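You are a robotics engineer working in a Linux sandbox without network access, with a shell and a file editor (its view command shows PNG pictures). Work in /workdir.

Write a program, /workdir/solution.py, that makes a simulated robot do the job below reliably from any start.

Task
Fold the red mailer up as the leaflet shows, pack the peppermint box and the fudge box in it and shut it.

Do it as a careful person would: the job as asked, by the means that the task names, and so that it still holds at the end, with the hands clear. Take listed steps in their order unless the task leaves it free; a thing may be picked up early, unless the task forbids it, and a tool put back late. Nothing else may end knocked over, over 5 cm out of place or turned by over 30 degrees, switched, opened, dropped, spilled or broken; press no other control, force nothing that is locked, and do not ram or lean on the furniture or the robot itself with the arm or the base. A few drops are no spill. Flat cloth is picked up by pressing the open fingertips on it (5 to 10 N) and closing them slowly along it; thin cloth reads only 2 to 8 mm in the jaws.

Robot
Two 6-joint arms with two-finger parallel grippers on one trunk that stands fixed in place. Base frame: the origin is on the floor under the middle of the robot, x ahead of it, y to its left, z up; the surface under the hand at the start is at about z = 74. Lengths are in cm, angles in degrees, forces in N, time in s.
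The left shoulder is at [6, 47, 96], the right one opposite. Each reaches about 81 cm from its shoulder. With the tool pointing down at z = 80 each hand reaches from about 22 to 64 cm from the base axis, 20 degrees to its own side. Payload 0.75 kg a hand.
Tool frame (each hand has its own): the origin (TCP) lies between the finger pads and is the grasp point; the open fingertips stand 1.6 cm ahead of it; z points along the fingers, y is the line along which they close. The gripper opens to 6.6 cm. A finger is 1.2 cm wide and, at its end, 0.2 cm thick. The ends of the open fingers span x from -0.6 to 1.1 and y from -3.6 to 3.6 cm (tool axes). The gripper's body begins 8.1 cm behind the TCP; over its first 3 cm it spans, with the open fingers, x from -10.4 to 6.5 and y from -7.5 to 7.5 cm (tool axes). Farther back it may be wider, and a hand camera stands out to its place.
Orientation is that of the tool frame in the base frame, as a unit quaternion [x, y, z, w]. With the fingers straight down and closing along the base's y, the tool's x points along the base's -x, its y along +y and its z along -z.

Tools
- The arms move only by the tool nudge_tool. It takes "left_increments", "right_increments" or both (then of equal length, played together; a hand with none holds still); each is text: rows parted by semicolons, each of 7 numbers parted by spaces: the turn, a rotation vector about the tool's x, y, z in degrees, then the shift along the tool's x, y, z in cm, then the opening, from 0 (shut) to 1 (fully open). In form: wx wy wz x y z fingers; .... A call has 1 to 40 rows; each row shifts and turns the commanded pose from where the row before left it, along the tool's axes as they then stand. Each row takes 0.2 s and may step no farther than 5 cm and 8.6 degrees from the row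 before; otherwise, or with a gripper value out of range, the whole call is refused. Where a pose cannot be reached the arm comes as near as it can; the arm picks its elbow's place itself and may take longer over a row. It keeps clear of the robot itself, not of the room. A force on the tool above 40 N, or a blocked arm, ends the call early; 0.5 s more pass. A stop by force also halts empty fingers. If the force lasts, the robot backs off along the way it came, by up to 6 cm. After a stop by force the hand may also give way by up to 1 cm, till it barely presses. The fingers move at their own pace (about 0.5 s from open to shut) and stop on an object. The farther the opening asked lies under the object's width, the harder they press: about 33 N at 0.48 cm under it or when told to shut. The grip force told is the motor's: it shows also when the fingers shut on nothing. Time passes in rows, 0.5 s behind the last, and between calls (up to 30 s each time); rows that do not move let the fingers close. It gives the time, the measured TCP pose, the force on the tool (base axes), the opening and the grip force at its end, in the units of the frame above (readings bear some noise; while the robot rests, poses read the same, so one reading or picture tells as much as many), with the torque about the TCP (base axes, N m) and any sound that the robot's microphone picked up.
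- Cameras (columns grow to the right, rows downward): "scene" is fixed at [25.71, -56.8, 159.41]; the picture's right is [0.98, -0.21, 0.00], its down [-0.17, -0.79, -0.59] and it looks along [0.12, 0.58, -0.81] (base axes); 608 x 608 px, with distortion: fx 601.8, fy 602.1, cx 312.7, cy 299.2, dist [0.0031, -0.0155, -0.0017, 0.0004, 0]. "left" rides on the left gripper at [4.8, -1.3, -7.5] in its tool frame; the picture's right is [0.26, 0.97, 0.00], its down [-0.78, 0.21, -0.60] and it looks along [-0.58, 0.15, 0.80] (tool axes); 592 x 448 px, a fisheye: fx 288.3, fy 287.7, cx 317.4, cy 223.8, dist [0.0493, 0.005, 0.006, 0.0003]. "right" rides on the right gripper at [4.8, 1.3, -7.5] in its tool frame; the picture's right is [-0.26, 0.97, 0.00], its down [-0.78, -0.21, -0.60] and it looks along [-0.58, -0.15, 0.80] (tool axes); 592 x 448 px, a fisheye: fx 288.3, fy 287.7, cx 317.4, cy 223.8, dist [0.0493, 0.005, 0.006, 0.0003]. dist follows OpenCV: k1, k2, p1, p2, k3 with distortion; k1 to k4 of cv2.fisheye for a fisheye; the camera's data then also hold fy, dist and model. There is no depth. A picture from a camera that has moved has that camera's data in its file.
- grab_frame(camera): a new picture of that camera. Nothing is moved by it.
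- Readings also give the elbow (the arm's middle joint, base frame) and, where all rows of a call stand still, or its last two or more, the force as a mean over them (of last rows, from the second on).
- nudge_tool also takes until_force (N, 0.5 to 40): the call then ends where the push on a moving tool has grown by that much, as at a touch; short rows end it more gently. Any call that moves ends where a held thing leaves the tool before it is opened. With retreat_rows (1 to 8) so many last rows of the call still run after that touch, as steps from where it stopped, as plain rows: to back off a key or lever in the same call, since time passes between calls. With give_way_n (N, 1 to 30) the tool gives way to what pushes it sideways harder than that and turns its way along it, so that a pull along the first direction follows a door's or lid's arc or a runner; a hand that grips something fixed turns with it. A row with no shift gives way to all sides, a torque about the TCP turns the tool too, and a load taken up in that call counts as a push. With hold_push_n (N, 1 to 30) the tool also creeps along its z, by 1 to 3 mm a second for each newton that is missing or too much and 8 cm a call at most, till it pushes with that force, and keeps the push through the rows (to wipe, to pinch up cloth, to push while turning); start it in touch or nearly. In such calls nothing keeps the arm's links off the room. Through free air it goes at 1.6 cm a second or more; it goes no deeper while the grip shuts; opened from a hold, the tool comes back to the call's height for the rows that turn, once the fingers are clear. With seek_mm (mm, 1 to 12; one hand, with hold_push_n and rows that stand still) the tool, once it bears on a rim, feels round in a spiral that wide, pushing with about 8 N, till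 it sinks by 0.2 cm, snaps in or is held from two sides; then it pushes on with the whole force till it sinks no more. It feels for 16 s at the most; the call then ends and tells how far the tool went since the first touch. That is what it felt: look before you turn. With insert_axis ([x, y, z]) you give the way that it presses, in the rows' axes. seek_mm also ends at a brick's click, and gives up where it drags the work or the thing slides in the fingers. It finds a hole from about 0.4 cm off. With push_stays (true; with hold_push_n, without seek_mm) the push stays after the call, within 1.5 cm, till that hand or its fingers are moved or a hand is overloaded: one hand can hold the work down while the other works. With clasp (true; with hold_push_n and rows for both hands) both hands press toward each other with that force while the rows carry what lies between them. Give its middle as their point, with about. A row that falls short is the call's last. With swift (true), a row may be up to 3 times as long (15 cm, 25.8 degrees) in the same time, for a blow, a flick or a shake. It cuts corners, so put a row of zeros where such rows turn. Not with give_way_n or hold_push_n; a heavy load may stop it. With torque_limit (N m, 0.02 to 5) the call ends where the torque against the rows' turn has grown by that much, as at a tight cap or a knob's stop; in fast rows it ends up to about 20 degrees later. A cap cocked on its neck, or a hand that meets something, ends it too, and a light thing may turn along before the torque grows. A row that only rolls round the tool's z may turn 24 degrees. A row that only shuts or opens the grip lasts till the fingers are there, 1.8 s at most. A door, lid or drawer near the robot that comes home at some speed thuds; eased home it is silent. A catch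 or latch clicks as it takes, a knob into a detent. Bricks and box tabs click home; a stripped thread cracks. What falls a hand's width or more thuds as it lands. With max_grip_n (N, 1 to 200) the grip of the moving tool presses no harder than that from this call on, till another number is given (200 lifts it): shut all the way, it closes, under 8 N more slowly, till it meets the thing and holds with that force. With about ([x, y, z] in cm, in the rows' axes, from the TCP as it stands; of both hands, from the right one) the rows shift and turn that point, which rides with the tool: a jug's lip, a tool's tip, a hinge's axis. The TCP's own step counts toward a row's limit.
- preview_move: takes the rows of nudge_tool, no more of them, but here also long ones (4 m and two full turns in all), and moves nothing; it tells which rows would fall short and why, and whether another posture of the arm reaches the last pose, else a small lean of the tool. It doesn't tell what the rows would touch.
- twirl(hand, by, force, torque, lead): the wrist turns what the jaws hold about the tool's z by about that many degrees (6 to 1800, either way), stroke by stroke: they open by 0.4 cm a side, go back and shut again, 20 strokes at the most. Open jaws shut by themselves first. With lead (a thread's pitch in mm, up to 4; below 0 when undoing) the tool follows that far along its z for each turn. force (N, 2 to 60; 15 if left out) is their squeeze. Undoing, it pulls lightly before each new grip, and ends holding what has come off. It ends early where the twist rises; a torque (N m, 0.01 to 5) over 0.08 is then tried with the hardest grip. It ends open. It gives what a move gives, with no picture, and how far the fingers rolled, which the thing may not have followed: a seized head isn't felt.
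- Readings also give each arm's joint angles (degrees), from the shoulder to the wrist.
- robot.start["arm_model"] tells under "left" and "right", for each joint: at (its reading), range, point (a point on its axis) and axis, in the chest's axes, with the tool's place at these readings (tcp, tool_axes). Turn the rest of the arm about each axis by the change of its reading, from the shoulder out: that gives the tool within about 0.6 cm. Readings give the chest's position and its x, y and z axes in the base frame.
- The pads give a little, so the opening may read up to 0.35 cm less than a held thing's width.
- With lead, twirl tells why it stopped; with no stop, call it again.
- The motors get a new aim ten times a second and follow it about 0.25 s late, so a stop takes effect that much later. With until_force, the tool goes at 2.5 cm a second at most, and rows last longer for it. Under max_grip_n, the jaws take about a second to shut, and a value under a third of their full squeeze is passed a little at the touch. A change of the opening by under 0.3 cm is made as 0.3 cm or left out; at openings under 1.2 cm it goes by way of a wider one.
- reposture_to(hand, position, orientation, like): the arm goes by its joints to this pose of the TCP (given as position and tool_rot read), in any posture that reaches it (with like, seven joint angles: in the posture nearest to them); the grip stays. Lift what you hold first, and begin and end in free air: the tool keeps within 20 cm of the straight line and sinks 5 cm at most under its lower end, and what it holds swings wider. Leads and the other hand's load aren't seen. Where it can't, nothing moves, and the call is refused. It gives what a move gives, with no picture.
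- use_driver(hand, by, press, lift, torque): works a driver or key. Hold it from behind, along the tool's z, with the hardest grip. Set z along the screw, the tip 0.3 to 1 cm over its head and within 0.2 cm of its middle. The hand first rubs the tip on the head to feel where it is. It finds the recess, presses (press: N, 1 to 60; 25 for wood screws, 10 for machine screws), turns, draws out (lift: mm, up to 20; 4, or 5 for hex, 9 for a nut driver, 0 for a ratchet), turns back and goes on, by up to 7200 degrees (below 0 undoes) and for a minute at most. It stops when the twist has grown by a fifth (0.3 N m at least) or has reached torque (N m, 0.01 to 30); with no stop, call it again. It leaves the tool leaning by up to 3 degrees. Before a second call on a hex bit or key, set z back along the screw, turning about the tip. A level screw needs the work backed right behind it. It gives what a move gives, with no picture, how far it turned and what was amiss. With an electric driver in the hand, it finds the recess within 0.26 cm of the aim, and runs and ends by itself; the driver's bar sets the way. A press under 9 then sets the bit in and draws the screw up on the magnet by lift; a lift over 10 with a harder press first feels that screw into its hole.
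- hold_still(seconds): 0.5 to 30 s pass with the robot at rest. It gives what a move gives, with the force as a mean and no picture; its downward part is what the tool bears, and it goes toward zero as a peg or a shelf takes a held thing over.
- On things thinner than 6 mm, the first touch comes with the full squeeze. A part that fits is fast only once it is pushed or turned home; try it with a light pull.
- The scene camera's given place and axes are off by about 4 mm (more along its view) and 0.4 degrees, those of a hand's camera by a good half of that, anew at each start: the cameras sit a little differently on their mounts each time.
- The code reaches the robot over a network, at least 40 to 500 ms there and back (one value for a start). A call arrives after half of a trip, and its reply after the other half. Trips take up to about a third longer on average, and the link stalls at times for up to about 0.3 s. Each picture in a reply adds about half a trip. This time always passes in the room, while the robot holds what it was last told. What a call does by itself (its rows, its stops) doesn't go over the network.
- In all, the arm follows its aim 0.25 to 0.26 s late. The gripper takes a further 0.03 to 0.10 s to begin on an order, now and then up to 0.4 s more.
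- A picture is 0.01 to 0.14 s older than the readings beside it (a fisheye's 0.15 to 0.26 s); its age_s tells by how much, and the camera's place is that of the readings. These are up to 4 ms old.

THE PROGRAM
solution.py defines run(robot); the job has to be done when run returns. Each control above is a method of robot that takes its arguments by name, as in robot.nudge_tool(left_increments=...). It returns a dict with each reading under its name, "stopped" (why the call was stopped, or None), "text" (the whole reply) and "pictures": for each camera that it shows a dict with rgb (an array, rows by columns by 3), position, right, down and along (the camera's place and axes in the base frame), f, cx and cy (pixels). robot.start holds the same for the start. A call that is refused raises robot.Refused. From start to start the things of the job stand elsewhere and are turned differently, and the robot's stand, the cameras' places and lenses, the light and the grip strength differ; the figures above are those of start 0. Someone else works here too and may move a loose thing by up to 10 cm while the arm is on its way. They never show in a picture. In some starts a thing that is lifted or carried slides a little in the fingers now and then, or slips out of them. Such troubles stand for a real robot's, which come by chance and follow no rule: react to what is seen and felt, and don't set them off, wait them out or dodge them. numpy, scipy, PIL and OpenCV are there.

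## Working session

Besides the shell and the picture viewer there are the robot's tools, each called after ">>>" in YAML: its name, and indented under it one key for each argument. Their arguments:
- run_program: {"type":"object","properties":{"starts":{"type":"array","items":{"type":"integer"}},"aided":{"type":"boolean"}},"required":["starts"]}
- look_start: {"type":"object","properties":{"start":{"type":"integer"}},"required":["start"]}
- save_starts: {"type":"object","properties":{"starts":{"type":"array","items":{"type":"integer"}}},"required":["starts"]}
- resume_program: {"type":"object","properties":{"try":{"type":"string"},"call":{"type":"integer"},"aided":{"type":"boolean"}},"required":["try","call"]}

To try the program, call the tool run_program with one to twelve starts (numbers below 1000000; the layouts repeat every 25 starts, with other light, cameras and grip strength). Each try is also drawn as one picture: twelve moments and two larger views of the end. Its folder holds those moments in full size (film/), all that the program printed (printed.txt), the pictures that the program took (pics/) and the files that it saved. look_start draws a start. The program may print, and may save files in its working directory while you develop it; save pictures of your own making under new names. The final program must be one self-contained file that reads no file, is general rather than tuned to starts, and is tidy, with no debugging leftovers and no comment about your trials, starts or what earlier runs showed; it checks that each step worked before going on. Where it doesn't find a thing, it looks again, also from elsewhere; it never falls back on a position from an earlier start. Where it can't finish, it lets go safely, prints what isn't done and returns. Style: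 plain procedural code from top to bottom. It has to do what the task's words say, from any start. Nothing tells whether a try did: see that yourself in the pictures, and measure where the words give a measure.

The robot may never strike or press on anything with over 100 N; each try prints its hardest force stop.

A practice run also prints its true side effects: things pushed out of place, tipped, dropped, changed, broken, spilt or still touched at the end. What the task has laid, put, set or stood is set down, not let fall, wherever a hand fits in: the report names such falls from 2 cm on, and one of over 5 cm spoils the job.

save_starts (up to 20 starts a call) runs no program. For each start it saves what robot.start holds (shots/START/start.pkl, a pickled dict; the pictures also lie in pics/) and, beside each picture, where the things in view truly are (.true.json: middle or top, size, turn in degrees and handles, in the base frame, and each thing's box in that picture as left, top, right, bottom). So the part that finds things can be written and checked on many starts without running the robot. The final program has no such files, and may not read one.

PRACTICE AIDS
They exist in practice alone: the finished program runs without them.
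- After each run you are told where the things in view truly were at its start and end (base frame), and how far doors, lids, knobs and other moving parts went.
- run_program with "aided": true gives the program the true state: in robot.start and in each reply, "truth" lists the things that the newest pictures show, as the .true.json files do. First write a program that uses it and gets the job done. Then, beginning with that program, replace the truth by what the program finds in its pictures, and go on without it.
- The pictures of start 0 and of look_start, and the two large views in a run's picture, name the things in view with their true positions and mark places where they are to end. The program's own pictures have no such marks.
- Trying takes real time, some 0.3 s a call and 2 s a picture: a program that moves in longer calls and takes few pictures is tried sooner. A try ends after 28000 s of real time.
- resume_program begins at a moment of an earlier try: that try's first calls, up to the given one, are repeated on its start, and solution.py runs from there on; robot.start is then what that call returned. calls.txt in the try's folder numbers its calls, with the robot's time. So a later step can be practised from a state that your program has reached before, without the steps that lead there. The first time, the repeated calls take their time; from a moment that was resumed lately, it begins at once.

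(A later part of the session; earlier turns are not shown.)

```bash
cd /workdir; cat src/e_sweets.py src/g_shut.py src/h_run.py
```

```text
# ---------------------------------------------------------------- the boxes of sweets
# Size of each box, and of its green part from the top down: a label, or the whole box.
SWEETS = {'peppermint box': ((13.5, 4.8, 1.7), (8.6, 2.6, 0)), 'fudge box': ((10.5, 5.2, 1.8), (10.5, 5.2, 1.8))}
PACKING_PLACE = A([39.5, 0, 0])
TIP_HEIGHT = 0.4


def rays(cam, uv):
    """Directions, in the camera's axes, of picture places."""
    xy = (uv - [cam['cx'], cam['cy']]) / [cam['f'], cam['fy']]
    r = np.linalg.norm(xy, axis=1) + 1e-9
    a, d = np.arctan(r), cam['dist']
    if cam['model'] == 'fisheye':
        for _ in range(8):
            a = r / (1 + a ** 2 * (d[0] + a ** 2 * (d[1] + a ** 2 * (d[2] + a ** 2 * d[3]))))
    return np.column_stack([xy * (np.sin(a) / r)[:, None], np.cos(a)])


def green_shapes(view):
    rgb = cv2.GaussianBlur(view['rgb'].astype(np.float32), (0, 0), 0.8)
    green = (rgb[..., 1] - np.maximum(rgb[..., 0], rgb[..., 2])) / (rgb[..., 1] + 20) > 0.13
    green = cv2.morphologyEx(green.astype(np.uint8), cv2.MORPH_CLOSE, np.ones((9, 9)))
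    shapes = cv2.findContours(green, cv2.RETR_EXTERNAL, cv2.CHAIN_APPROX_SIMPLE)[0]
    return [cv2.convexHull(shape)[:, 0].astype(float) for shape in shapes if cv2.contourArea(shape) > 30]


def sight(name, views, origin, axes, span):
    """The best sighting of a box lying within a span of a plane's origin: how far off its size is, and its place."""
    (_, _, height), (length, breadth, depth) = SWEETS[name]
    best = np.inf, None
    for view in views:
        p, R = camera_pose(view)
        p, R = axes.T @ (p - origin), axes.T @ R
        for shape in green_shapes(view):
            ways = rays(view, shape) @ R.T
            if ways[:, 2].max() > -0.15:
                continue
            area, plan = cv2.intersectConvexConvex(*[(p + ways * (z - p[2]) / ways[:, 2:])[:, :2].astype(np.float32)
                                                     for z in (height, height - depth - 0.01)])
            if area < 3:
                continue
            (x, y), sides, angle = cv2.minAreaRect(plan)
            angle = (angle + 90 * (sides[1] > sides[0])) * RAD
            ends = A([(u, v, 0) for u in (-6, -5.5, -5, 5, 5.5, 6) for v in np.linspace(-1.5, 1.5, 7)])
            red = sample(view['red'], pixels(view, (ends @ rz(angle).T + [x, y, height] - p) @ R))
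            striped = 0.15 < np.mean(np.nan_to_num(red) > 0.25) < 0.8
            miss = abs(max(sides) / length - 1) + abs(min(sides) / breadth - 1) + 0.5 * (depth == 0 and not striped)
            if miss < best[0] and abs(x) < span[0] and abs(y) < span[1]:
                best = miss, A([x, y, angle])
    return best


def sight_on_table(name, views):
    miss, place = sight(name, views, A([45, 0, S['origin'][2]]), np.eye(3), (30, 62))
    return miss, None if place is None else place + [45, 0, 0]


def search_for(name):
    """Looks over both sides of the table, from several places, till a box is seen."""
    for x, y, roll in ((28, 35, 0), (36, 42, 45), (42, 28, -40), (44, 36, 100), (30, 18, 0)):
        move_together({hand: [from_base((x, SIDE[hand] * y, 20), leaning(hand, 0, 0, roll), 1)] for hand in HANDS},
                      step=3.5, squeeze=200)
        miss, place = sight_on_table(name, look('scene', *HANDS))
        if miss < 0.45:
            return place
    raise Trouble('the %s is not to be seen' % name)


def ease(hand, st):
    """How well a stance suits the arm: below 0 it is out of reach or too near the robot's platform."""
    try:
        q = motor_angles(hand, *st[:2])
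    except Trouble:
        return -9
    corners = A([(x, y, -9.7) for x in (-3, 3) for y in (-7.5, 7.5)] + [(-10.4, 0, -10), (6.5, 0, -9)])
    corners = (corners @ st[1].T + st[0]) @ S['axes'].T + S['origin']
    room = np.maximum(corners[:, 0] - 17, corners[:, 2] - 83).min() - 2.3
    return min(room / 4, (HIGHEST - q).min() / 0.15 - 0.2, (q - LOWEST).min() / 0.15 - 0.5, 1)


def sweet_grip(hand, place):
    """The tool axes that suit best to take a box across its width: in the base frame and in the box's own."""
    options = []
    for flip in (0, np.pi):
        for along in (0, 15, -15, 30, -30):
            for across in (0, 9, -9):
                R = rz(place[2] + flip) @ rx(across * RAD) @ ry(along * RAD) @ DOWN
                room = min(ease(hand, from_base((*place[:2], z), R, 1)) for z in (0.5, 9))
                options.append((min(room, 0.7) - abs(along) / 50 - abs(across) / 20 - 5 * (room < 0), along, R))
    score, along, R = max(options, key=lambda option: option[0])
    if score < -4:
        raise Trouble('a box of sweets is out of reach')
    return R, ry(along * RAD) @ DOWN


def holds(hand, name):
    return -0.7 < width(hand) - SWEETS[name][0][1] < 0.35


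def grasp(hand, name, place):
    """Takes a box that lies at a place and lifts it a little; tells whether it came along."""
    R, S['held'] = sweet_grip(hand, place)
    grip = from_base((*place[:2], TIP_HEIGHT + JAW * abs(R[2, 1])), R, 1)
    move(hand, shifted(grip, 8 * UP), shifted(grip, 3 * UP))
    settle(hand, tries=2)
    move(hand, grip, step=0.5)
    if where(hand)[0][2] > grip[0][2] + 0.6:
        return False
    set_grip(hand, 0)
    state('gripped', [hand])
    return holds(hand, name) and move(hand, shifted(grip, 3 * UP, opening=0), step=0.8) and holds(hand, name)


def pick_up(name):
    """Finds a box, takes it and lifts it; returns the hand that holds it."""
    place = S['sweets'].pop(name, None)
    for attempt in range(10):
        if place is None:
            place = search_for(name)
        hand = HANDS[int(place[1] < 0)]
        R = sweet_grip(hand, place)[0]
        move(hand, from_base(A([*place[:2], 10]) + 2.5 * R[:, 0] * [1, 1, 0], R, 1), step=3.5)
        settle(hand)
        miss, seen = sight_on_table(name, look(hand))
        note('sight', name, '%.2f' % miss, seen)
        if miss < 0.25 and np.linalg.norm(seen[:2] - place[:2]) < 2.5 and abs(np.sin(seen[2] - place[2])) < 0.3:
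            if tried(grasp, hand, name, seen):
                return hand
            note('RETRY grasp')
            set_grip(hand, 1)
            move(hand, shifted(aimed(hand), 7 * UP))
        place = seen if miss < 0.25 or miss < 1 and attempt % 2 == 0 else None
    raise Trouble('the %s could not be picked up' % name)


def holding(hand, point, tilt=0):
    """The stance that has the held box's underside at a point, its length along v and its far side tilted up."""
    options = [stance(point + TIP_HEIGHT * box[:, 2], box @ S['held'])
               for box in (ry(-tilt * RAD) @ rz(SIDE[hand] * turn * RAD) for turn in (-90, 90))]
    return options[0] if ease(hand, options[0]) > 0 else options[1]


def set_aside(hand, name):
    """Sets the held box down far out on the hand's own side; tells whether it got there."""
    spot = (49, SIDE[hand] * 42)
    there = holding(hand, from_base((*spot, 0), DOWN, 0)[0])
    done = holds(hand, name) and move(hand, shifted(there, 2.5 * UP), step=2)
    if done:
        settle(hand, tries=1)
        done = move(hand, there, step=0.4)
    set_grip(hand, 1)
    state('parked %s' % done, [hand])
    if done:
        S['sweets'][name] = A([*spot, mailer_place()[2] + np.pi / 2])
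    stand_by(hand)
    return done


def in_the_way(name):
    if name not in S['sweets']:
        S['sweets'][name] = search_for(name)
    (length, breadth, _), (x, y, angle) = SWEETS[name][0], S['sweets'][name]
    rim = A([(u, v, 0) for u in np.linspace(-0.5, 0.5, 7) * length for v in (-breadth / 2, breadth / 2)])
    rim = rim @ rz(angle).T + [x, y, 0]
    return x < 28 or np.any(np.abs(rim[:, 1]) < np.where(rim[:, 0] < 48, 32, 19))


def clear_room():
    """Moves the boxes out of the room that the folding needs."""
    for name in SWEETS:
        for attempt in range(6):
            if in_the_way(name):
                set_aside(pick_up(name), name)
        if in_the_way(name):
            raise Trouble('the %s could not be moved aside' % name)


def slid_in_hand(hand, name):
    """How far the held box's middle is from the fingers; None if it does not lie square in them."""
    point, R = where(hand)[:2]
    box = R @ S['held'].T
    origin = S['origin'] + S['axes'] @ (point - TIP_HEIGHT * box[:, 2])
    miss, seen = sight(name, look(hand), origin, S['axes'] @ box, (3.5, 2))
    note('in hand', '%.2f' % miss, seen)
    return seen[0] * box[:, 0] if miss < 0.35 else None


def lay_in(hand, name, floor, only_if_square):
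    """Lays the held box in the mailer, leaning back to pass between the front wall and the upright lid."""
    tilt, u = np.interp(floor, [0.3, 2], [24, 21]), np.interp(floor, [0.3, 2], [2.3, 1.6])
    if not move(hand, holding(hand, A([u - 2, SIDE[hand] * 27, 3]), tilt / 2), step=2):
        return
    fetch(other(hand), BESIDE, PACKING_PLACE, 2)
    there = holding(hand, A([u, 0, floor + 1.25]), tilt)
    over = shifted(there, [-1, 0, 7.7 - floor])
    if not (holds(hand, name) and move(hand, shifted(over, [-1, SIDE[hand] * 19, 0]), over, step=2)):
        return
    settle(hand, tries=2)
    slid = slid_in_hand(hand, name)
    state('over', [hand])
    if slid is not None:
        there, over = shifted(there, -slid), shifted(over, -slid)
    elif only_if_square:
        return
    if move(hand, over, shifted(there, [-0.4, 0, 3.5]), shifted(there, 2 * UP), there, step=0.6):
        state('down', [hand])
        set_grip(hand, (SWEETS[name][0][1] + 0.45) / (2 * JAW))
    state('opened', [hand])
    move(hand, shifted(aimed(hand), 2.5 * UP), shifted(over, 0, opening=aimed(hand)[2]), step=0.8)


def take_back(hand, name):
    """Carries a box that could not be laid in out over the side wall and sets it down."""
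    here = aimed(hand)
    if abs(here[0][1]) < 20:
        above = shifted(here, [-0.5, 0, 9.5 - here[0][2]])
        move(hand, above, shifted(above, [-1, SIDE[hand] * 20 - here[0][1], 0]), step=2)
    set_aside(hand, name)


def is_packed(hand, name, floor):
    views = locate([hand], OVER_FRONT, ('lid',))
    miss, seen = sight(name, views, S['origin'] + floor * UP, S['axes'], (5, 8))
    note('packed', '%.2f' % miss, seen)
    stand_by(*HANDS)
    return miss < 1


def pack(name, floor):
    """Packs a box on a floor of some height: the mailer's own, or the box under it."""
    for attempt in range(6):
        hand = pick_up(name)
        tried(lay_in, hand, name, floor, attempt < 2)
        if aimed(hand)[2] == 0 and holds(hand, name):
            take_back(hand, name)
        elif is_packed(hand, name, floor):
            return
        note('RETRY pack')
    raise Trouble('the %s could not be packed' % name)


# ---------------------------------------------------------------- the flap and the wings
# The flap is left short of square, so that its spring holds it against the front wall and keeps the lid down.
FLAP_BENT = 68


def push_front_wall(hand):
    """Pushes the front wall upright, so that it will bear on the flap."""
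    s = SIDE[hand]
    before = stance((-8, s * 3.5, 4.5), leaning(hand, 25, 0, 90), 0.75, -s)
    move(hand, shifted(before, [-0.5, s * 4, 8]), before)
    settle(hand, tries=1)
    move(hand, shifted(before, [2.1, 0, 0]), step=0.3)
    state('front pushed')
    move(hand, before, shifted(before, [0, s * 4, 8]))
    S['fold']['front'] = 90


def flap_grip(hand, angle):
    """The stance that pinches the tuck flap from the side."""
    s = SIDE[hand]
    R = tool((-np.sin(25 * RAD), -s * np.cos(25 * RAD), 0), (0, 0, s))
    return riding('flap', stance((26, s * 6.4, CARD / 2), R), flap=angle, lid=0)


def overfold_flap(hand):
    start = S['fold']['flap']
    if not pinch(hand, flap_grip(hand, start), 1):
        return False
    move(hand, *[flap_grip(hand, angle) for angle in np.linspace(start, 125, 22)[1:]], step=0.5)
    state('turned')
    wait(15)
    held = pinches(hand, 1)
    move(hand, *[flap_grip(hand, angle) for angle in np.linspace(125, FLAP_BENT, 9)[1:]], step=0.5)
    return held


def fold_flap(hand):
    """While the other hand holds the mailer: squares the front wall, and bends the flap till it stays bent."""
    take_wall(other(hand))
    push_front_wall(hand)
    move(hand, stance((-2, SIDE[hand] * 20, 20), leaning(hand, 40), 1))
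    for attempt in range(4):
        move(hand, drawn_back(flap_grip(hand, S['fold']['flap']), 9, 1))
        check(hand, ('lid', 'flap'), angles_of('flap', 0, 20, 35, 50, FLAP_BENT))
        if S['fold']['lid'] + S['fold']['flap'] > FLAP_BENT - 11:
            return
        if tried(overfold_flap, hand):
            S['fold']['flap'] = FLAP_BENT
        back_off(hand, 8, 0.6)
    raise Trouble('the flap does not fold')


def on_lid(hand, v):
    return on_panel('lid', (17.4, SIDE[hand] * v, CARD / 2))


def wing_sweep(hand):
    lid = on_lid(hand, 0)
    return [stance(lid + [u, SIDE[hand] * v, 0], leaning(hand, 58, 0, 90), 0.9, SIDE[hand])
            for u, v in ((2.9, 12.8), (0.2, 12.8), (-2.5, 12.2), (-4, 10), (-4.1, 7.5), (-3.2, 5.6))]


def hold_lid(hand):
    grip = stance(on_lid(hand, 6.8), leaning(hand, 58, 0, 90))
    for attempt in range(3):
        move(hand, shifted(drawn_back(grip, 13, 1), [-3, 0, 0]), drawn_back(grip, 11, 0.8))
        if tried(pinch, hand, grip, 1):
            return
        note('RETRY lid')
        back_off(hand, 11)
        locate([hand], BESIDE, ('lid', 'flap'))
    raise Trouble('the lid cannot be taken')


def clamp_wing(hand):
    s, path = SIDE[hand], wing_sweep(hand)
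    for attempt in range(3):
        move(hand, shifted(path[2], [0, s * 9, 4]), shifted(path[0], [0, s * 6, 3]))
        settle(hand)
        if tried(sweep_and_clamp, hand, path, on_lid(hand, 5.2) - [0.25, 0, 0]):
            return
        note('RETRY wing')
        back_off(hand, 10)
    raise Trouble('the %s wing does not fold' % hand)


def leave_wing(hand):
    move(hand, *wing_sweep(hand)[:2:-1], step=0.6)
    move(hand, shifted(aimed(hand), [0, SIDE[hand] * 8, 4]))
    S['fold'][hand + ' wing'] = 100


def fold_wings(hand):
    """Each wing is folded while the other hand steadies the lid."""
    helper = other(hand)
    back_off(helper, 8)
    move(helper, shifted(aimed(helper), [0, SIDE[helper] * 8, 2]))
    hold_lid(helper)
    clamp_wing(hand)
    back_off(helper, 10, 0.9)
    clamp_wing(helper)
    leave_wing(hand)
    leave_wing(helper)


# ---------------------------------------------------------------- shutting
SHUTTING_PLACE = A([37.6, 0, 0])


def ridge_grip(hand, lid, flap=112, gap=3.5, press=0):
    """The stance with the front fingertip on the flap and the rear one behind the lid, either side of their crease."""
    R = ry(-max(lid - 25, -15) * RAD) @ leaning(hand, 25, 0, -90)
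    point = on_panel('flap', (26.2, SIDE[hand] * 1.5, -0.1), lid=lid, flap=flap)
    return stance(point, R, gap / (2 * JAW), -SIDE[hand], -press * UP)


def tuck_in(hand):
    """Squeezes lid and flap together at their crease, swings the flap in behind the front wall and lets it go."""
    s, lid = SIDE[hand], max(S['fold']['lid'], 0)
    first = ridge_grip(hand, lid, S['fold']['flap'], 5.6)
    move(hand, shifted(first, [-4, s * 3, 6]), shifted(first, 3 * UP))
    move(hand, first, ridge_grip(hand, lid + 2, 95, 5), ridge_grip(hand, lid + 6, 105, 4.4, 2), step=0.5)
    move(hand, ridge_grip(hand, lid + 10, 110, 3.9, 3), step=0.3)
    swing = [shifted(ridge_grip(hand, angle), 0, -4 * UP, 0) for angle in np.linspace(lid + 10, 69, 17)]
    move(hand, swing[0], squeeze=10)
    state('squeezed')
    if not (1.8 < width(hand) < 4.2 and move(hand, *swing[1:], step=0.4)):
        return False
    state('swung')
    point, R = where(hand)[:2]
    rear = point + s * width(hand) / 2 * R[:, 1]
    S['arm'][hand]['opening'] = width(hand) / (2 * JAW)

    def rear_finger(z, lean, opening, push):
        return stance([*rear[:2], z], ry(-lean * RAD) @ leaning(hand, 25, 0, -90), opening, s, -push * UP)
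    move(hand, *[rear_finger(rear[2], *key, 2) for key in ((34, 0.58), (22, 0.7), (10, 0.8))], step=0.3, squeeze=200)
    state('opened')
    move(hand, rear_finger(6.7, 10, 0.8, 2), rear_finger(6.5, 10, 0.8, 8), step=0.2)
    state('pressed')
    wait(30)
    lift_off(hand, by=8)


def press_lid(hand):
    """Presses a nearly shut lid home."""
    st = stance((-3.5, 0, 6.6), leaning(hand, 20))
    move(hand, shifted(st, 7 * UP))
    move(hand, shifted(st, 2.5 * UP))
    move(hand, st, step=0.25)
    move(hand, pressing(hand, 10), step=0.05)
    wait(30)
    lift_off(hand, by=8)


def shut(hand):
    """Tucks the flap in and presses the lid down, until the lid is seen to stay shut."""
    S['fold'].update(front=90, back=90)
    fetch(hand, BESIDE, SHUTTING_PLACE, 1)
    ajar = [{'lid': lid, 'flap': FLAP_BENT if lid < 60 else 90} for lid in (*range(0, 60, 6), *range(63, 91, 3))]
    for attempt in range(6):
        locate(HANDS, BESIDE, ('lid',), ajar)
        state('lid seen %.0f' % S['fold']['lid'])
        if S['fold']['lid'] > 87:
            return
        if not tried(tuck_in if S['fold']['lid'] < 58 else press_lid, hand):
            withdraw(hand)
        move(hand, viewing(hand, -4, 18, 18, 30))
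    raise Trouble('the lid does not stay shut')


# ---------------------------------------------------------------- the job
STEPS = (('finding the mailer', survey),
         ('making room', clear_room),
         ('laying the blank out', lay_out),
         ('folding the left back ear', fold_back_ear, 'left'),
         ('folding the right back ear', fold_back_ear, 'right'),
         ('raising the front wall', fold_front_wall),
         ('raising the back wall', stand_back_wall, 'left'),
         ('locking the right side wall', fold_side, 'right'),
         ('folding the left front ear', hand_over, 'right'),
         ('locking the left side wall', fold_side, 'left'),
         ('setting the mailer out', set_out_for_packing, 'right'),
         ('packing the peppermint box', pack, 'peppermint box', CARD),
         ('packing the fudge box', pack, 'fudge box', CARD + SWEETS['peppermint box'][0][2]),
         ('folding the flap', fold_flap, 'left'),
         ('folding the wings', fold_wings, 'left'),
         ('shutting the lid', shut, 'left'))


def let_go():
    """Sets down a box that is still held, lets go of the mailer and takes the hands clear."""
    for hand in HANDS:
        for name in SWEETS:
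            if aimed(hand)[2] == 0 and holds(hand, name):
                tried(take_back, hand, name)
    withdraw(*HANDS)
    tried(stand_by, *HANDS)


def run(robot):
    set_up(robot)
    for number, (_, step, *args) in enumerate(STEPS):
        try:
            step(*args)
        except (Trouble, robot.Refused) as trouble:
            let_go()
            print('Stopped: %s. Not done: %s.' % (trouble, ', '.join(left[0] for left in STEPS[number:])))
            return
    tried(stand_by, *HANDS)
    print('The mailer is folded, packed and shut.')
```

```bash
cd /workdir; cat src/dev.py fake.py off.py sm.sh strip.py; cat t_b.py t_c.py
```

```text
import os, pickle, glob, time
SH={'red mailer front wall':'F','red mailer back wall':'B','red mailer lid':'L','red mailer tuck flap':'T'}
for s_,a_ in(('left','l'),('right','r')):
    for n_,b_ in (('front ear','fe'),('back ear','be'),('outer wall','o'),('wall top','t'),('inner wall','i'),('lid wing','w')): SH[f'red mailer {s_} {n_}']=a_+b_
np.set_printoptions(precision=2,suppress=True,linewidth=200)
def note(*a):
    with open('log.txt','a') as f: print(*a,file=f)
def note_heard(reply):
    if reply.get('heard'): note('HEARD',S['robot'].n,reply['heard'])
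def state(tag,hands=HANDS,grab=True):
    s=''
    if grab: heed(S['robot'].grab_frame(camera='scene'))
    for t in sorted(S['reading'].get('truth',[]),key=lambda t:SH.get(t['name'],'')):
        if t['name']=='red mailer':
            p=S['axes'].T@(A(t['centre'])-S['origin']); s=f"M({p[0]:.1f},{p[1]:.1f},{p[2]:.1f},y{t['yaw']+90-mailer_place()[2]/RAD:.0f},t{t['tilt']:.0f}) "+s
        elif t['name'].endswith(' box') and S.get('boxes',1):
            p=S['axes'].T@(A(t['centre'])-S['origin'])
            if S.get('boxes',1)==1: s+=f"{t['name'][0]}({t['centre'][0]},{t['centre'][1]},{p[2]:.1f},y{t['yaw']:.0f},t{t['tilt']:.0f}) "
            else: s+=f"{t['name'][0]}({p[0]:.1f},{p[1]:.1f},{p[2]:.1f},y{t['yaw']-mailer_place()[2]/RAD:.0f},t{t['tilt']:.0f}) "
        elif t['name'] in SH and abs(t['now'])>0.9 and not (S.get('quiet') and SH[t['name']][-1] in 'eoti'): s+=f"{SH[t['name']]}={t['now']:.0f} "
    for h in hands:
        p=where(h)[0]; e=p-aimed(h)[0]; f=S['axes'].T@A(S['reading'][h+'_wrist_force'])
        s+=f"|{h[0]} {p[0]:.1f},{p[1]:.1f},{p[2]:.1f} e{e[0]:.1f},{e[1]:.1f},{e[2]:.1f} f{np.linalg.norm(f):.0f} "
        if S['arm'][h]['opening']<0.05 and S['reading'][h+'_width']>0.05 or abs(S['arm'][h]['opening']*6.6-S['reading'][h+'_width'])>.2: s+=f"w{S['reading'][h+'_width']:.2f} "
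    note(tag,s)
class Counter:
    def __init__(self,robot,n): self.r=robot; self.n=n; self.start=robot.start; self.Refused=robot.Refused
    def __getattr__(self,k):
        def f(**kw):
            self.n+=1; return getattr(self.r,k)(**kw)
        return f
NAMES='survey sweets layout ear1 ear2 front back side1 ear4 side2 setout pack1 pack2 flap wings shut'.split()
def run(robot):
    first=0
    if robot.start['clock']>0:
        t0=robot.start['clock']; me=os.getcwd().split('_')[-1]; best=None
        for f in sorted(glob.glob('/workdir/runs/*_%s/ck_*.pkl'%me))[::-1]:
            dt=abs(float(f.split('ck_')[1][:-4])-t0)
            if dt>4: continue
            c=pickle.load(open(f,'rb')); dp=sum(np.linalg.norm(A(c['S']['reading'][h+'_position'])-robot.start[h+'_position']) for h in HANDS)
            if dp<2 and (best is None or dp+0.2*dt<best[0]-1e-6): best=(dp+0.2*dt,f,c)
        if best is None: raise SystemExit('no checkpoint')
        d=best[2]; note('from',best[1][14:],'%.2f'%best[0]); d['S']['reading'].update({k:v for k,v in robot.start.items() if k!='pictures'})
        S.update(d['S']); S['robot']=Counter(robot,d['n']); S['bad']=0; first=NAMES.index(d['name'])+1
    else: set_up(Counter(robot,0))
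    for name,(_,step,*args) in list(zip(NAMES,STEPS))[first:]:
        S['boxes']={'sweets':1,'pack1':2,'pack2':2,'shut':2}.get(name,0); S['quiet']=NAMES.index(name)>10
        try: step(*args)
        except Trouble as e:
            note('TROUBLE',name,e); state('at trouble'); let_go(); return
        look('scene'); wait(0.5); S['reading'].pop('pictures',None)
        pickle.dump(dict(S={k:v for k,v in S.items() if k!='robot'},n=S['robot'].n,name=name),open('ck_%.1f.pkl'%S['reading']['clock'],'wb'))
        state('== %s done, call %d, t=%.0f'%(name,S['robot'].n,S['reading']['clock']),grab=False)
        bad=judge(name)
        if bad:
            note('BAD',name,bad); S['bad']=S.get('bad',0)+1
            if S['bad']>=3: return
        if name==STOP: return
    stand_by(*HANDS)
STOP=None
WANT={'ear1':dict(lbe=(84,110)),'ear2':dict(rbe=(84,110)),'front':dict(F=(82,96)),'back':dict(B=(85,90.5),rfe=(84,112)),
 'side1':dict(rt=(76,99),ri=(80,104)),'ear4':dict(lfe=(84,112),lbe=(84,112)),'side2':dict(lt=(76,99),li=(80,104)),
 'flap':dict(T=(58,80),F=(87,92)),'wings':dict(lw=(90,106),rw=(90,106)),'shut':dict(L=(86,94),T=(84,96))}
def judge(name):
    T={SH.get(t['name'],t['name']):t.get('now',t) for t in S['reading'].get('truth',[])}; out=''
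    for k,(a,b) in WANT.get(name,{}).items():
        if k in T and not a<=T[k]<=b: out+=f'{k}={T[k]:.0f} '
    if 'red mailer' in T and name not in('sweets','setout'):
        t=T['red mailer']; p=S['axes'].T@(A(t['centre'])-S['origin']); y=t['yaw']+90-mailer_place()[2]/RAD
        if np.hypot(*p[:2])>1.8 or abs(y)>6 or t['tilt']>6: out+='M(%.1f,%.1f,y%.0f,t%.0f) '%(*p[:2],y,t['tilt'])
    return out

MY={'front':'F','back':'B','lid':'L','flap':'T'}
for s_,a_ in(('left','l'),('right','r')):
    for n_,b_ in (('front ear','fe'),('back ear','be'),('outer','o'),('top','t'),('inner','i'),('wing','w')): MY[f'{s_} {n_}']=a_+b_
def belief(tag):
    tf=true_fold(); m=[t for t in S['reading'].get('truth',[]) if t['name']=='red mailer']
    e=''
    if m: p=S['axes'].T@(A(m[0]['centre'])-S['origin']); e='M(%.1f,%.1f,y%.0f)'%(*p[:2],m[0]['yaw']+90-mailer_place()[2]/RAD)
    note(tag,np.round(mailer_place()/[1,1,RAD],1),e,' '.join(f'{MY[k]}={v:.0f}/{tf.get(k,np.nan):.0f}' for k,v in S['fold'].items() if k in MY and (k in('front','back','lid','flap') and abs(v)>0.9 or abs(v-tf.get(k,v))>12)))
def true_fold():
    inv={v:k for k,v in MY.items()}
    return {inv[SH[t['name']]]:t['now'] for t in S['reading'].get('truth',[]) if t['name'] in SH}
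def overlay(view,name=None):
    im=np.ascontiguousarray(view['rgb'][...,::-1]); p,R=camera_at_mailer(view)
    for q in pixels(view,(rim_points(S['fold'])[0]-p)@R):
        if np.all(np.abs(q)<2000): cv2.circle(im,(int(round(q[0])),int(round(q[1]))),0,(0,255,255),-1)
    for q in (view['edges'][1] if 'edges' in view else []): cv2.circle(im,(int(round(q[0])),int(round(q[1]))),1,(255,80,0),-1)
    if name: cv2.imwrite(name,im)
    return im
def keep(tag,views):
    pickle.dump(dict(S={k:v for k,v in S.items() if k!='robot'},views=[{k:v for k,v in w.items() if k not in('red','light','votes')} for w in views]),open('v_%s_%.0f.pkl'%(tag.replace(' ','_'),S['reading']['clock']),'wb'))
STD=set(['heard','clock','stopped','text','pictures','truth','chest position','chest axes'])
def note_call(reply,rows):
    odd={k:v for k,v in reply.items() if k not in STD and not any(k.startswith(h+'_') or k.startswith(h+' joints allow') for h in HANDS)}
    with open('calls_log.txt','a') as f:
        print(S['robot'].n,'%.0f'%reply['clock'],{h[0]:len(r) for h,r in rows.items()},*[np.round((joints_for(h,*S['arm'][h]['sent'])-read_joints(h))/RAD,1) for h in HANDS],odd or '',file=f)
    if odd: note('ODD',S['robot'].n,odd)
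"""kinematic dry run of the steps: python errors, joint limits, platform clearance"""
import sys,os; os.makedirs('/tmp/fk',exist_ok=True)
from off import *
import solution as M
os.chdir('/tmp/fk'); open('log.txt','w')
class Fake:
    Refused=KeyError
    def __init__(s,n):
        s.start=pickle.load(open(f'/workdir/shots/{n}/start.pkl','rb')); s.n=0; s.t=0; s.w={h:6.6 for h in HANDS}
        s.pose={h:(A(s.start[h+'_position'],float),Rot.from_quat(s.start[h+'_tool_rot']).as_matrix()) for h in HANDS}; s.worst={}
    def rep(s):
        r=dict(stopped=None,text='',clock=s.t)
        for h in HANDS:
            p,R=chain(h,S['arm'][h]['aim'])[:2]
            r.update({h+'_position':p,h+'_tool_rot':Rot.from_matrix(R).as_quat(),h+'_width':s.w[h],h+'_wrist_force':[0,0,0],h+'_grip_force':0})
        return r
    def nudge_tool(s,**k):
        for h in HANDS:
            if h+'_increments' in k:
                rows=k[h+'_increments'].split(';'); s.w[h]=float(rows[-1].split()[-1])*6.6; n=len(rows)
        s.t+=0.2*n+0.8; return s.rep()
    def hold_still(s,seconds): s.t+=seconds; return s.rep()
    def grab_frame(s,camera): return s.rep()
_row=M.row_to; LOG=[]
def row_to(hand,q,opening,push):
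    st=stance_of(hand,q); st=(st[0],st[1],round(opening,1),push); o=aimed(other(hand)); LOG.append((hand,q.copy(),st,dict(S['fold']),mailer_place(),(o[0],o[1],round(o[2],1)),sys._getframe(2).f_code.co_name if sys._getframe(2).f_code.co_name!='move' else sys._getframe(3).f_code.co_name))
    return _row(hand,q,opening,push)
M.row_to=row_to
M.look=lambda *n:[]; M.pinches=lambda h,l:True
def refit(views,creases,choices):
    for c in choices:
        k=next(iter(c[0]))
        if 'outer' in k: S['fold'].update(side_creases(k.split()[0],SEQ.pop(0))); S['clicks']=2*(S['fold'][k]==90)
        elif k.endswith('back ear'): S['fold'][k]=100
        elif k=='lid': S['fold']['lid']=LID.pop(0)
    return True
M.refit=refit; M.scan=lambda v,c:S['fold'].update(floor=43,back=43)
SEQ=[]; LID=[]
def platform(st,place):
    L=grip_points(st[2])[0][::7] if st[2] not in GP else GP[st[2]]; GP[st[2]]=L
    B=(L@st[1].T+st[0])@rz(place[2]).T+[*place[:2],74]; return np.maximum(B[:,0]-17,B[:,2]-83).min()
GP={}
def report(name):
    out=''
    for h in HANDS:
        L=[l for l in LOG if l[0]==h]
        if not L: continue
        Q=A([l[1] for l in L])/RAD; jump=np.abs(np.diff(Q,axis=0)).max() if len(Q)>1 else 0
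        out+=f" {h[0]}: lo{np.round(Q.min(0)).astype(int)[[1,3,4,5]]} hi{np.round(Q.max(0)).astype(int)[[1,3,4,5]]} jump{jump:.0f} plat{min(platform(l[2],l[4]) for l in L):.1f}"
    ap=min([(apart(l[2],l[5]),l[6]) for l in LOG[::4]] or [(0,'')]); print('%-7s t=%4.0f'%(name,S['robot'].t),out,'apart %.1f %s'%ap)
    if name in sys.argv:
        seen={}; keepf=S['fold']
        for l in LOG[::2]:
            S['fold']=l[3]; m=margin(l[0],l[2],skip=4,body=0)
            if m<seen.get((l[0],l[6]),(0.8,))[0]: seen[l[0],l[6]]=(m,np.round(l[2][0],1),clear(l[0],l[2]))
        S['fold']=keepf
        for k,v in seen.items(): print('    ',k,'%.1f'%v[0],*v[1:])
    LOG.clear()
if __name__=='__main__':
    set_up(Fake(3)); place_mailer(*true_place(3)); S['sweets']={'peppermint box':A([49,42,1.6]),'fudge box':A([49,-42,1.6])}
    M.sight=lambda name,v,o,a,span:(0.1,A([0.,0,0])); M.holds=lambda h,n:True
    M.sight_on_table=lambda name,v:(0.1,A([49,42 if name[0]=='p' else -42,1.6]))
    _w=M.width; M.width=lambda h:3.0 if 'shut'==CUR else _w(h)
    for name,(_,step,*args) in list(zip(NAMES,STEPS))[1:]:
        CUR=name; SEQ[:]=[FLAT,STANDING,HALF_ROLLED,CLOSED,CLOSED,CLOSED]; LID[:]=[0,30,80,90]
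        try: step(*args)
        except Trouble as e: print('TROUBLE',name,e)
        report(name)
    print(os.popen('grep -E "RETRY|posture" log.txt').read())
import pickle,glob,json
from solution import *
import solution
def load(path):
    d=pickle.load(open(glob.glob(path)[0],'rb')); S.clear(); S.update(d['S']); vs=[]
    for v in d['views']:
        S['reading']=d['S']['reading']; w=prepared(v,'scene'); w.update(name=v['name'],q=v['q']); vs.append(w)
    return vs
def true_place(n):
    T={t['name']:t for t in json.load(open(f'/workdir/shots/{n}/pics/000_scene.true.json'))['things']}
    c=A(T['red mailer']['centre'][:2]); P=[];Q=[]
    inv={v:k for k,v in MY.items()}
    for k,t in T.items():
        if 'handles' in t and 'flap' not in k:
            nm=inv[SH[k]]; s=SIDE[nm.split()[0]]
            Q.append((0,s*22.23) if 'inner' in nm else (18.63,s*13.3) if 'wing' in nm else (8.28 if 'back' in nm else -8.28,s*13.94)); P.append(t['handles'][0][:2])
    P=A(P)-c;Q=A(Q); a=np.arctan2((Q[:,0]*P[:,1]-Q[:,1]*P[:,0]).sum(),(P*Q).sum())
    return A([*c,a])

# ---- gripper clearance checker (tool axes, origin at the mid tip)
def _box(x0,x1,y0,y1,d0,d1,h=0.7):
    g=np.stack(np.meshgrid(*[np.linspace(a,b,int(abs(b-a)/h)+2) for a,b in((x0,x1),(y0,y1),(-d0,-d1))]),-1).reshape(-1,3)
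    return g
def grip_points(o):
    P=[];N=[]
    for f in(1,-1):
        for d in np.arange(0,9.7,0.25):
            w=min(0.5+0.315*d,2.85);t=min(0.2+0.4*d,2.4)
            for x in np.linspace(-w,w,int(2*w/0.3)+2):
                for y in np.linspace(0,t,int(t/0.3)+2): P.append((x,f*(JAW*o+y),-d));N.append('f%+d'%f)
    for n,b in(('rail',(-3,3,-7.5,7.5,9.7,12.7)),('body',(-3,3,-4,4,12.7,22)),('cam',(3,6.5,-3,3,9,12.5)),('big',(-10.4,-3,-2.5,2.5,10,15))):
        g=_box(*b);P+=list(g);N+=[n]*len(g)
    return A(P),A(N)
_GP={}
def clear(hand,st,lim=0.8,**changed):
    o=round(st[2],2)
    if o not in _GP:_GP[o]=grip_points(o)
    L,N=_GP[o];P=L@st[1].T+st[0];out=[]
    fr=panel_frames({**S['fold'],**changed})
    for name in PANELS:
        R,t=fr[name];Q=(P-t)@R;dz=np.abs(Q[:,2]-.15)-.15;i=np.flatnonzero(dz<lim)
        if not len(i):continue
        poly=A(PANELS[name][3]);a=poly;b=np.roll(poly,-1,0);e=b-a;q=Q[i,:2][:,None]-a
        tt=np.clip((q*e).sum(-1)/(e*e).sum(-1),0,1);de=np.linalg.norm(q-tt[...,None]*e,axis=-1).min(1)
        cr=e[:,0]*q[...,1]-e[:,1]*q[...,0];ins=(cr>=0).all(1)|(cr<=0).all(1)
        d=np.where(ins,dz[i],np.hypot(de,np.maximum(dz[i],0)))
        if d.min()<lim:
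            j=i[d<max(d.min(),0)+0.03];k=j[np.argmin(L[j,2])]
            out.append('%s %.1f(%s d%.1f)'%(MY.get(name,name),d.min(),N[k],-L[k,2]))
    k=P[:,2].argmin()
    if P[k,2]<lim:out.append('table %.1f(%s d%.1f)'%(P[k,2],N[k],-L[k,2]))
    B=P@S['axes'].T+S['origin'];m=np.maximum(B[:,0]-17,B[:,2]-83)
    if m.min()<2:out.append('platform %.1f(%s)'%(m.min(),N[m.argmin()]))
    try:
        R=S['axes']@st[1];q=np.round(joints_for(hand,S['origin']+S['axes']@st[0]-TIP*R[:,2],R)/RAD).astype(int)
        bad=np.any(q*RAD<LOWEST)or np.any(q*RAD>HIGHEST)
        out.append('q'+str(q.tolist())+(' BAD' if bad else ''))
    except Trouble: out.append('UNREACHABLE')
    return '; '.join(out)
def pts(st):
    o=round(st[2],2)
    if o not in _GP:_GP[o]=grip_points(o)
    return _GP[o][0][::5]@st[1].T+st[0]
def apart(a,b):
    from scipy.spatial import cKDTree
    return cKDTree(pts(a)).query(pts(b))[0].min()
def margin(hand,st,skip=1.5,body=2.3,fold=None,stride=3):
    """least clearance of all but the tip; also joint check"""
    o=round(st[2],2)
    if o not in _GP:_GP[o]=grip_points(o)
    L,N=_GP[o];L=L[::stride];L=L[L[:,2]<-skip];P=L@st[1].T+st[0]
    best=min((P[:,2]-np.where(L[:,2]<-8.9,body,0)).min(),3)
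    B=P@S['axes'].T+S['origin'];best=min(best,np.maximum(B[:,0]-17,B[:,2]-83).min()-1)
    fr=panel_frames({**S['fold'],**(fold or {})})
    for name in PANELS:
        R,t=fr[name];Q=(P-t)@R;dz=np.abs(Q[:,2]-.15)-.15;i=np.flatnonzero(dz<best)
        if not len(i):continue
        poly=A(PANELS[name][3]);a=poly;b=np.roll(poly,-1,0);e=b-a;q=Q[i,:2][:,None]-a
        tt=np.clip((q*e).sum(-1)/(e*e).sum(-1),0,1);de=np.linalg.norm(q-tt[...,None]*e,axis=-1).min(1)
        cr=e[:,0]*q[...,1]-e[:,1]*q[...,0];ins=(cr>=0).all(1)|(cr<=0).all(1)
        best=min(best,np.where(ins,dz[i],np.hypot(de,np.maximum(dz[i],0))).min())
    return best
def joints(hand,st):
    try:
        R=S['axes']@st[1];q=joints_for(hand,S['origin']+S['axes']@st[0]-TIP*R[:,2],R)
    except Trouble: return None
    if np.any(q<LOWEST+.1)or np.any(q>HIGHEST-.05) or q[4]<15*RAD: return None
    return np.round(q/RAD).astype(int)
#!/bin/bash
# summary of the last run: per start the last stage and anything flagged
cd /workdir; n=${1:-$(ls runs | tail -1 | cut -c1-3)}; for d in runs/${n}_*; do echo "# ${d#runs/} $(grep '^==' $d/log.txt | tail -1 | cut -d' ' -f2,5,6) $(tail -1 $d/printed.txt | cut -c1-120)"; grep -E '^(BAD|TROUBLE|ODD|RETRY|posture)' $d/log.txt | sed -E "s/; the commanded pose is now the measured one//; s/the held thing left the tool/LEFT/; s/the force on the tool passed its limit at/FORCE/" | cut -c1-130 | head -${2:-8}; done
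"""src/[a-z]_*.py -> final.py without debug lines"""
import glob,re,ast,sys
out=[]
for f in sorted(glob.glob('/workdir/src/[a-z]_*.py')):
    for l in open(f).read().split('\n')[:-1]:
        if re.match(r'\s*(state|note|belief|keep|note_call|note_heard)\(',l): continue
        out.append(l)
s='\n'.join(out).rstrip('\n')+'\n'
ast.parse(s)
for i,l in enumerate(s.split('\n')):
    if len(l)>120: print('long',i+1,l)
    if re.search(r'\b(state|note|belief|keep)\(',l): print('debug',i+1,l)
open('/workdir/final.py','w').write(s); print(len(out),'lines')
from off import *
import solution as M, sys, multiprocessing as mp
def job(f):
    d=pickle.load(open(f,'rb'))
    if len(d['views'])!=1 or d['S']['fold']['front']<75 or d['views'][0]['name']!='right' or d['S']['fold']['back']<60 or d['S']['fold']['left outer']>0: return
    S.clear(); S.update(d['S']); p=aimed('right')[0]
    if p[2]<12 or S['fold']['right outer']==90: return
    vs=load(f); tf=true_fold()
    if 'back' not in tf: return
    place=mailer_place(); fits=[]
    for a in (88,76,64,52,40):
        place_mailer(*place); S['fold']['back']=a
        sh=fit_mailer(vs,('back',)); n=len(vs[0]['edges'][0])
        fits.append((round(sh*(n+10)),round(S['fold']['back'],1)))
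    return f,tf['back'],fits
if __name__=='__main__':
    fs=sorted(glob.glob('runs/06[356]_*/v_fit*.pkl')+glob.glob('runs/070_*/v_fit*.pkl'))
    R=[r for r in mp.Pool(2).map(job,fs,chunksize=4) if r]; print(len(R)); m=[]
    for f,t,fits in R:
        b=max(fits); wrong=[x[0] for x in fits if abs(x[1]-t)>9]
        mg=max([x[0] for x in fits if abs(x[1]-t)<=9] or [0])-max(wrong or [0]); m.append(mg)
        if abs(b[1]-t)>3 or mg<15 or t<60: print(f[5:],t,fits)
    print(np.percentile(m,[0,5,50]))
from off import *
import solution as M, sys, multiprocessing as mp
M.note=lambda *a:None; M.belief=lambda *a:None; M.keep=lambda *a:None
SHAPES=(FLAT,LIFTED,STANDING,HALF_ROLLED,CLOSED)
def new(views, creases, choices):
    for fit in (fit_roughly, fit_mailer):
        for options in choices: scan(views, options)
        fit(views)
    for options in choices: scan(views, options)
    return fit_mailer(views, creases)
def new2(views, creases, choices):
    for fit in (fit_mailer, fit_roughly, fit_mailer):
        for options in choices: scan(views, options)
        fit(views)
    for options in choices: scan(views, options)
    return fit_mailer(views, creases)
def old(views, creases, choices):
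    for options in choices: scan(views, options)
    fit_roughly(views)
    for options in choices: scan(views, options)
    return fit_mailer(views, creases)
def job(f):
    d=pickle.load(open(f,'rb'))
    if len(d['views'])!=1 or d['S']['fold']['front']<75: return
    S.clear(); S.update(d['S']); h=d['views'][0]['name']; p=aimed(h)[0]
    if abs(p[2]-16)>0.3 or abs(abs(p[1])-13)>3: return
    vs=load(f); tf=true_fold(); sh=tuple(S['fold'][k] for k in side_creases(h,FLAT))
    if sh not in SHAPES: return
    ts=[tf.get(k) for k in side_creases(h,FLAT)]
    if '070_start17' in f and '488' in f: sh=STANDING
    elif '070_start17' in f and float(f.split('_')[-1][:-4])>500 or '070_start9' in f and float(f.split('_')[-1][:-4])>560: return
    place,fold=mailer_place(),dict(S['fold']); rng=np.random.default_rng(1); out=[]
    for k in range(3):
        e=rng.normal(size=3)*[.6,.9,3*RAD]
        for fn in (old,new,new2):
            place_mailer(*(place+e)); S['fold']=dict(fold)
            ch=[[side_creases(h,s) for s in SHAPES]]+([angles_of('back',*range(40,100,6))] if h=='right' else [])
            a=fn(vs,('back',) if h=='right' else (),ch)
            got=tuple(S['fold'][k] for k in side_creases(h,FLAT))
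            out.append((got==sh,abs(S['fold']['back']-tf.get('back',S['fold']['back'])) if h=='right' and sh!=CLOSED else 0,np.linalg.norm((mailer_place()-place)*[1,1,10]),a))
    return f,sh,ts,A(out).reshape(3,3,4)
if __name__=='__main__':
    fs=sorted(glob.glob('runs/06[56]_*/v_fit*.pkl')+glob.glob('runs/070_*/v_fit*.pkl'))
    R=[r for r in mp.Pool(8).map(job,fs,chunksize=4) if r]
    O=A([r[3] for r in R]); print(len(R))
    for i,n in enumerate(('old','new','new2')):
        o=O[:,:,i].reshape(-1,4); print(n,'wrong',(o[:,0]==0).sum(),'of',len(o),'B err',np.percentile(o[:,1],[50,90,99,100]),'place',np.percentile(o[:,2],[90,99,100]),'agree',np.percentile(o[:,3],[0,1,10]))
    for r in R:
        if (r[3][:,1:,0]==0).any() or r[3][:,1:,1].max()>4: print(r[0][5:],r[1],r[2],r[3][:,1:,0].ravel(),r[3][:,1:,1].ravel())
```

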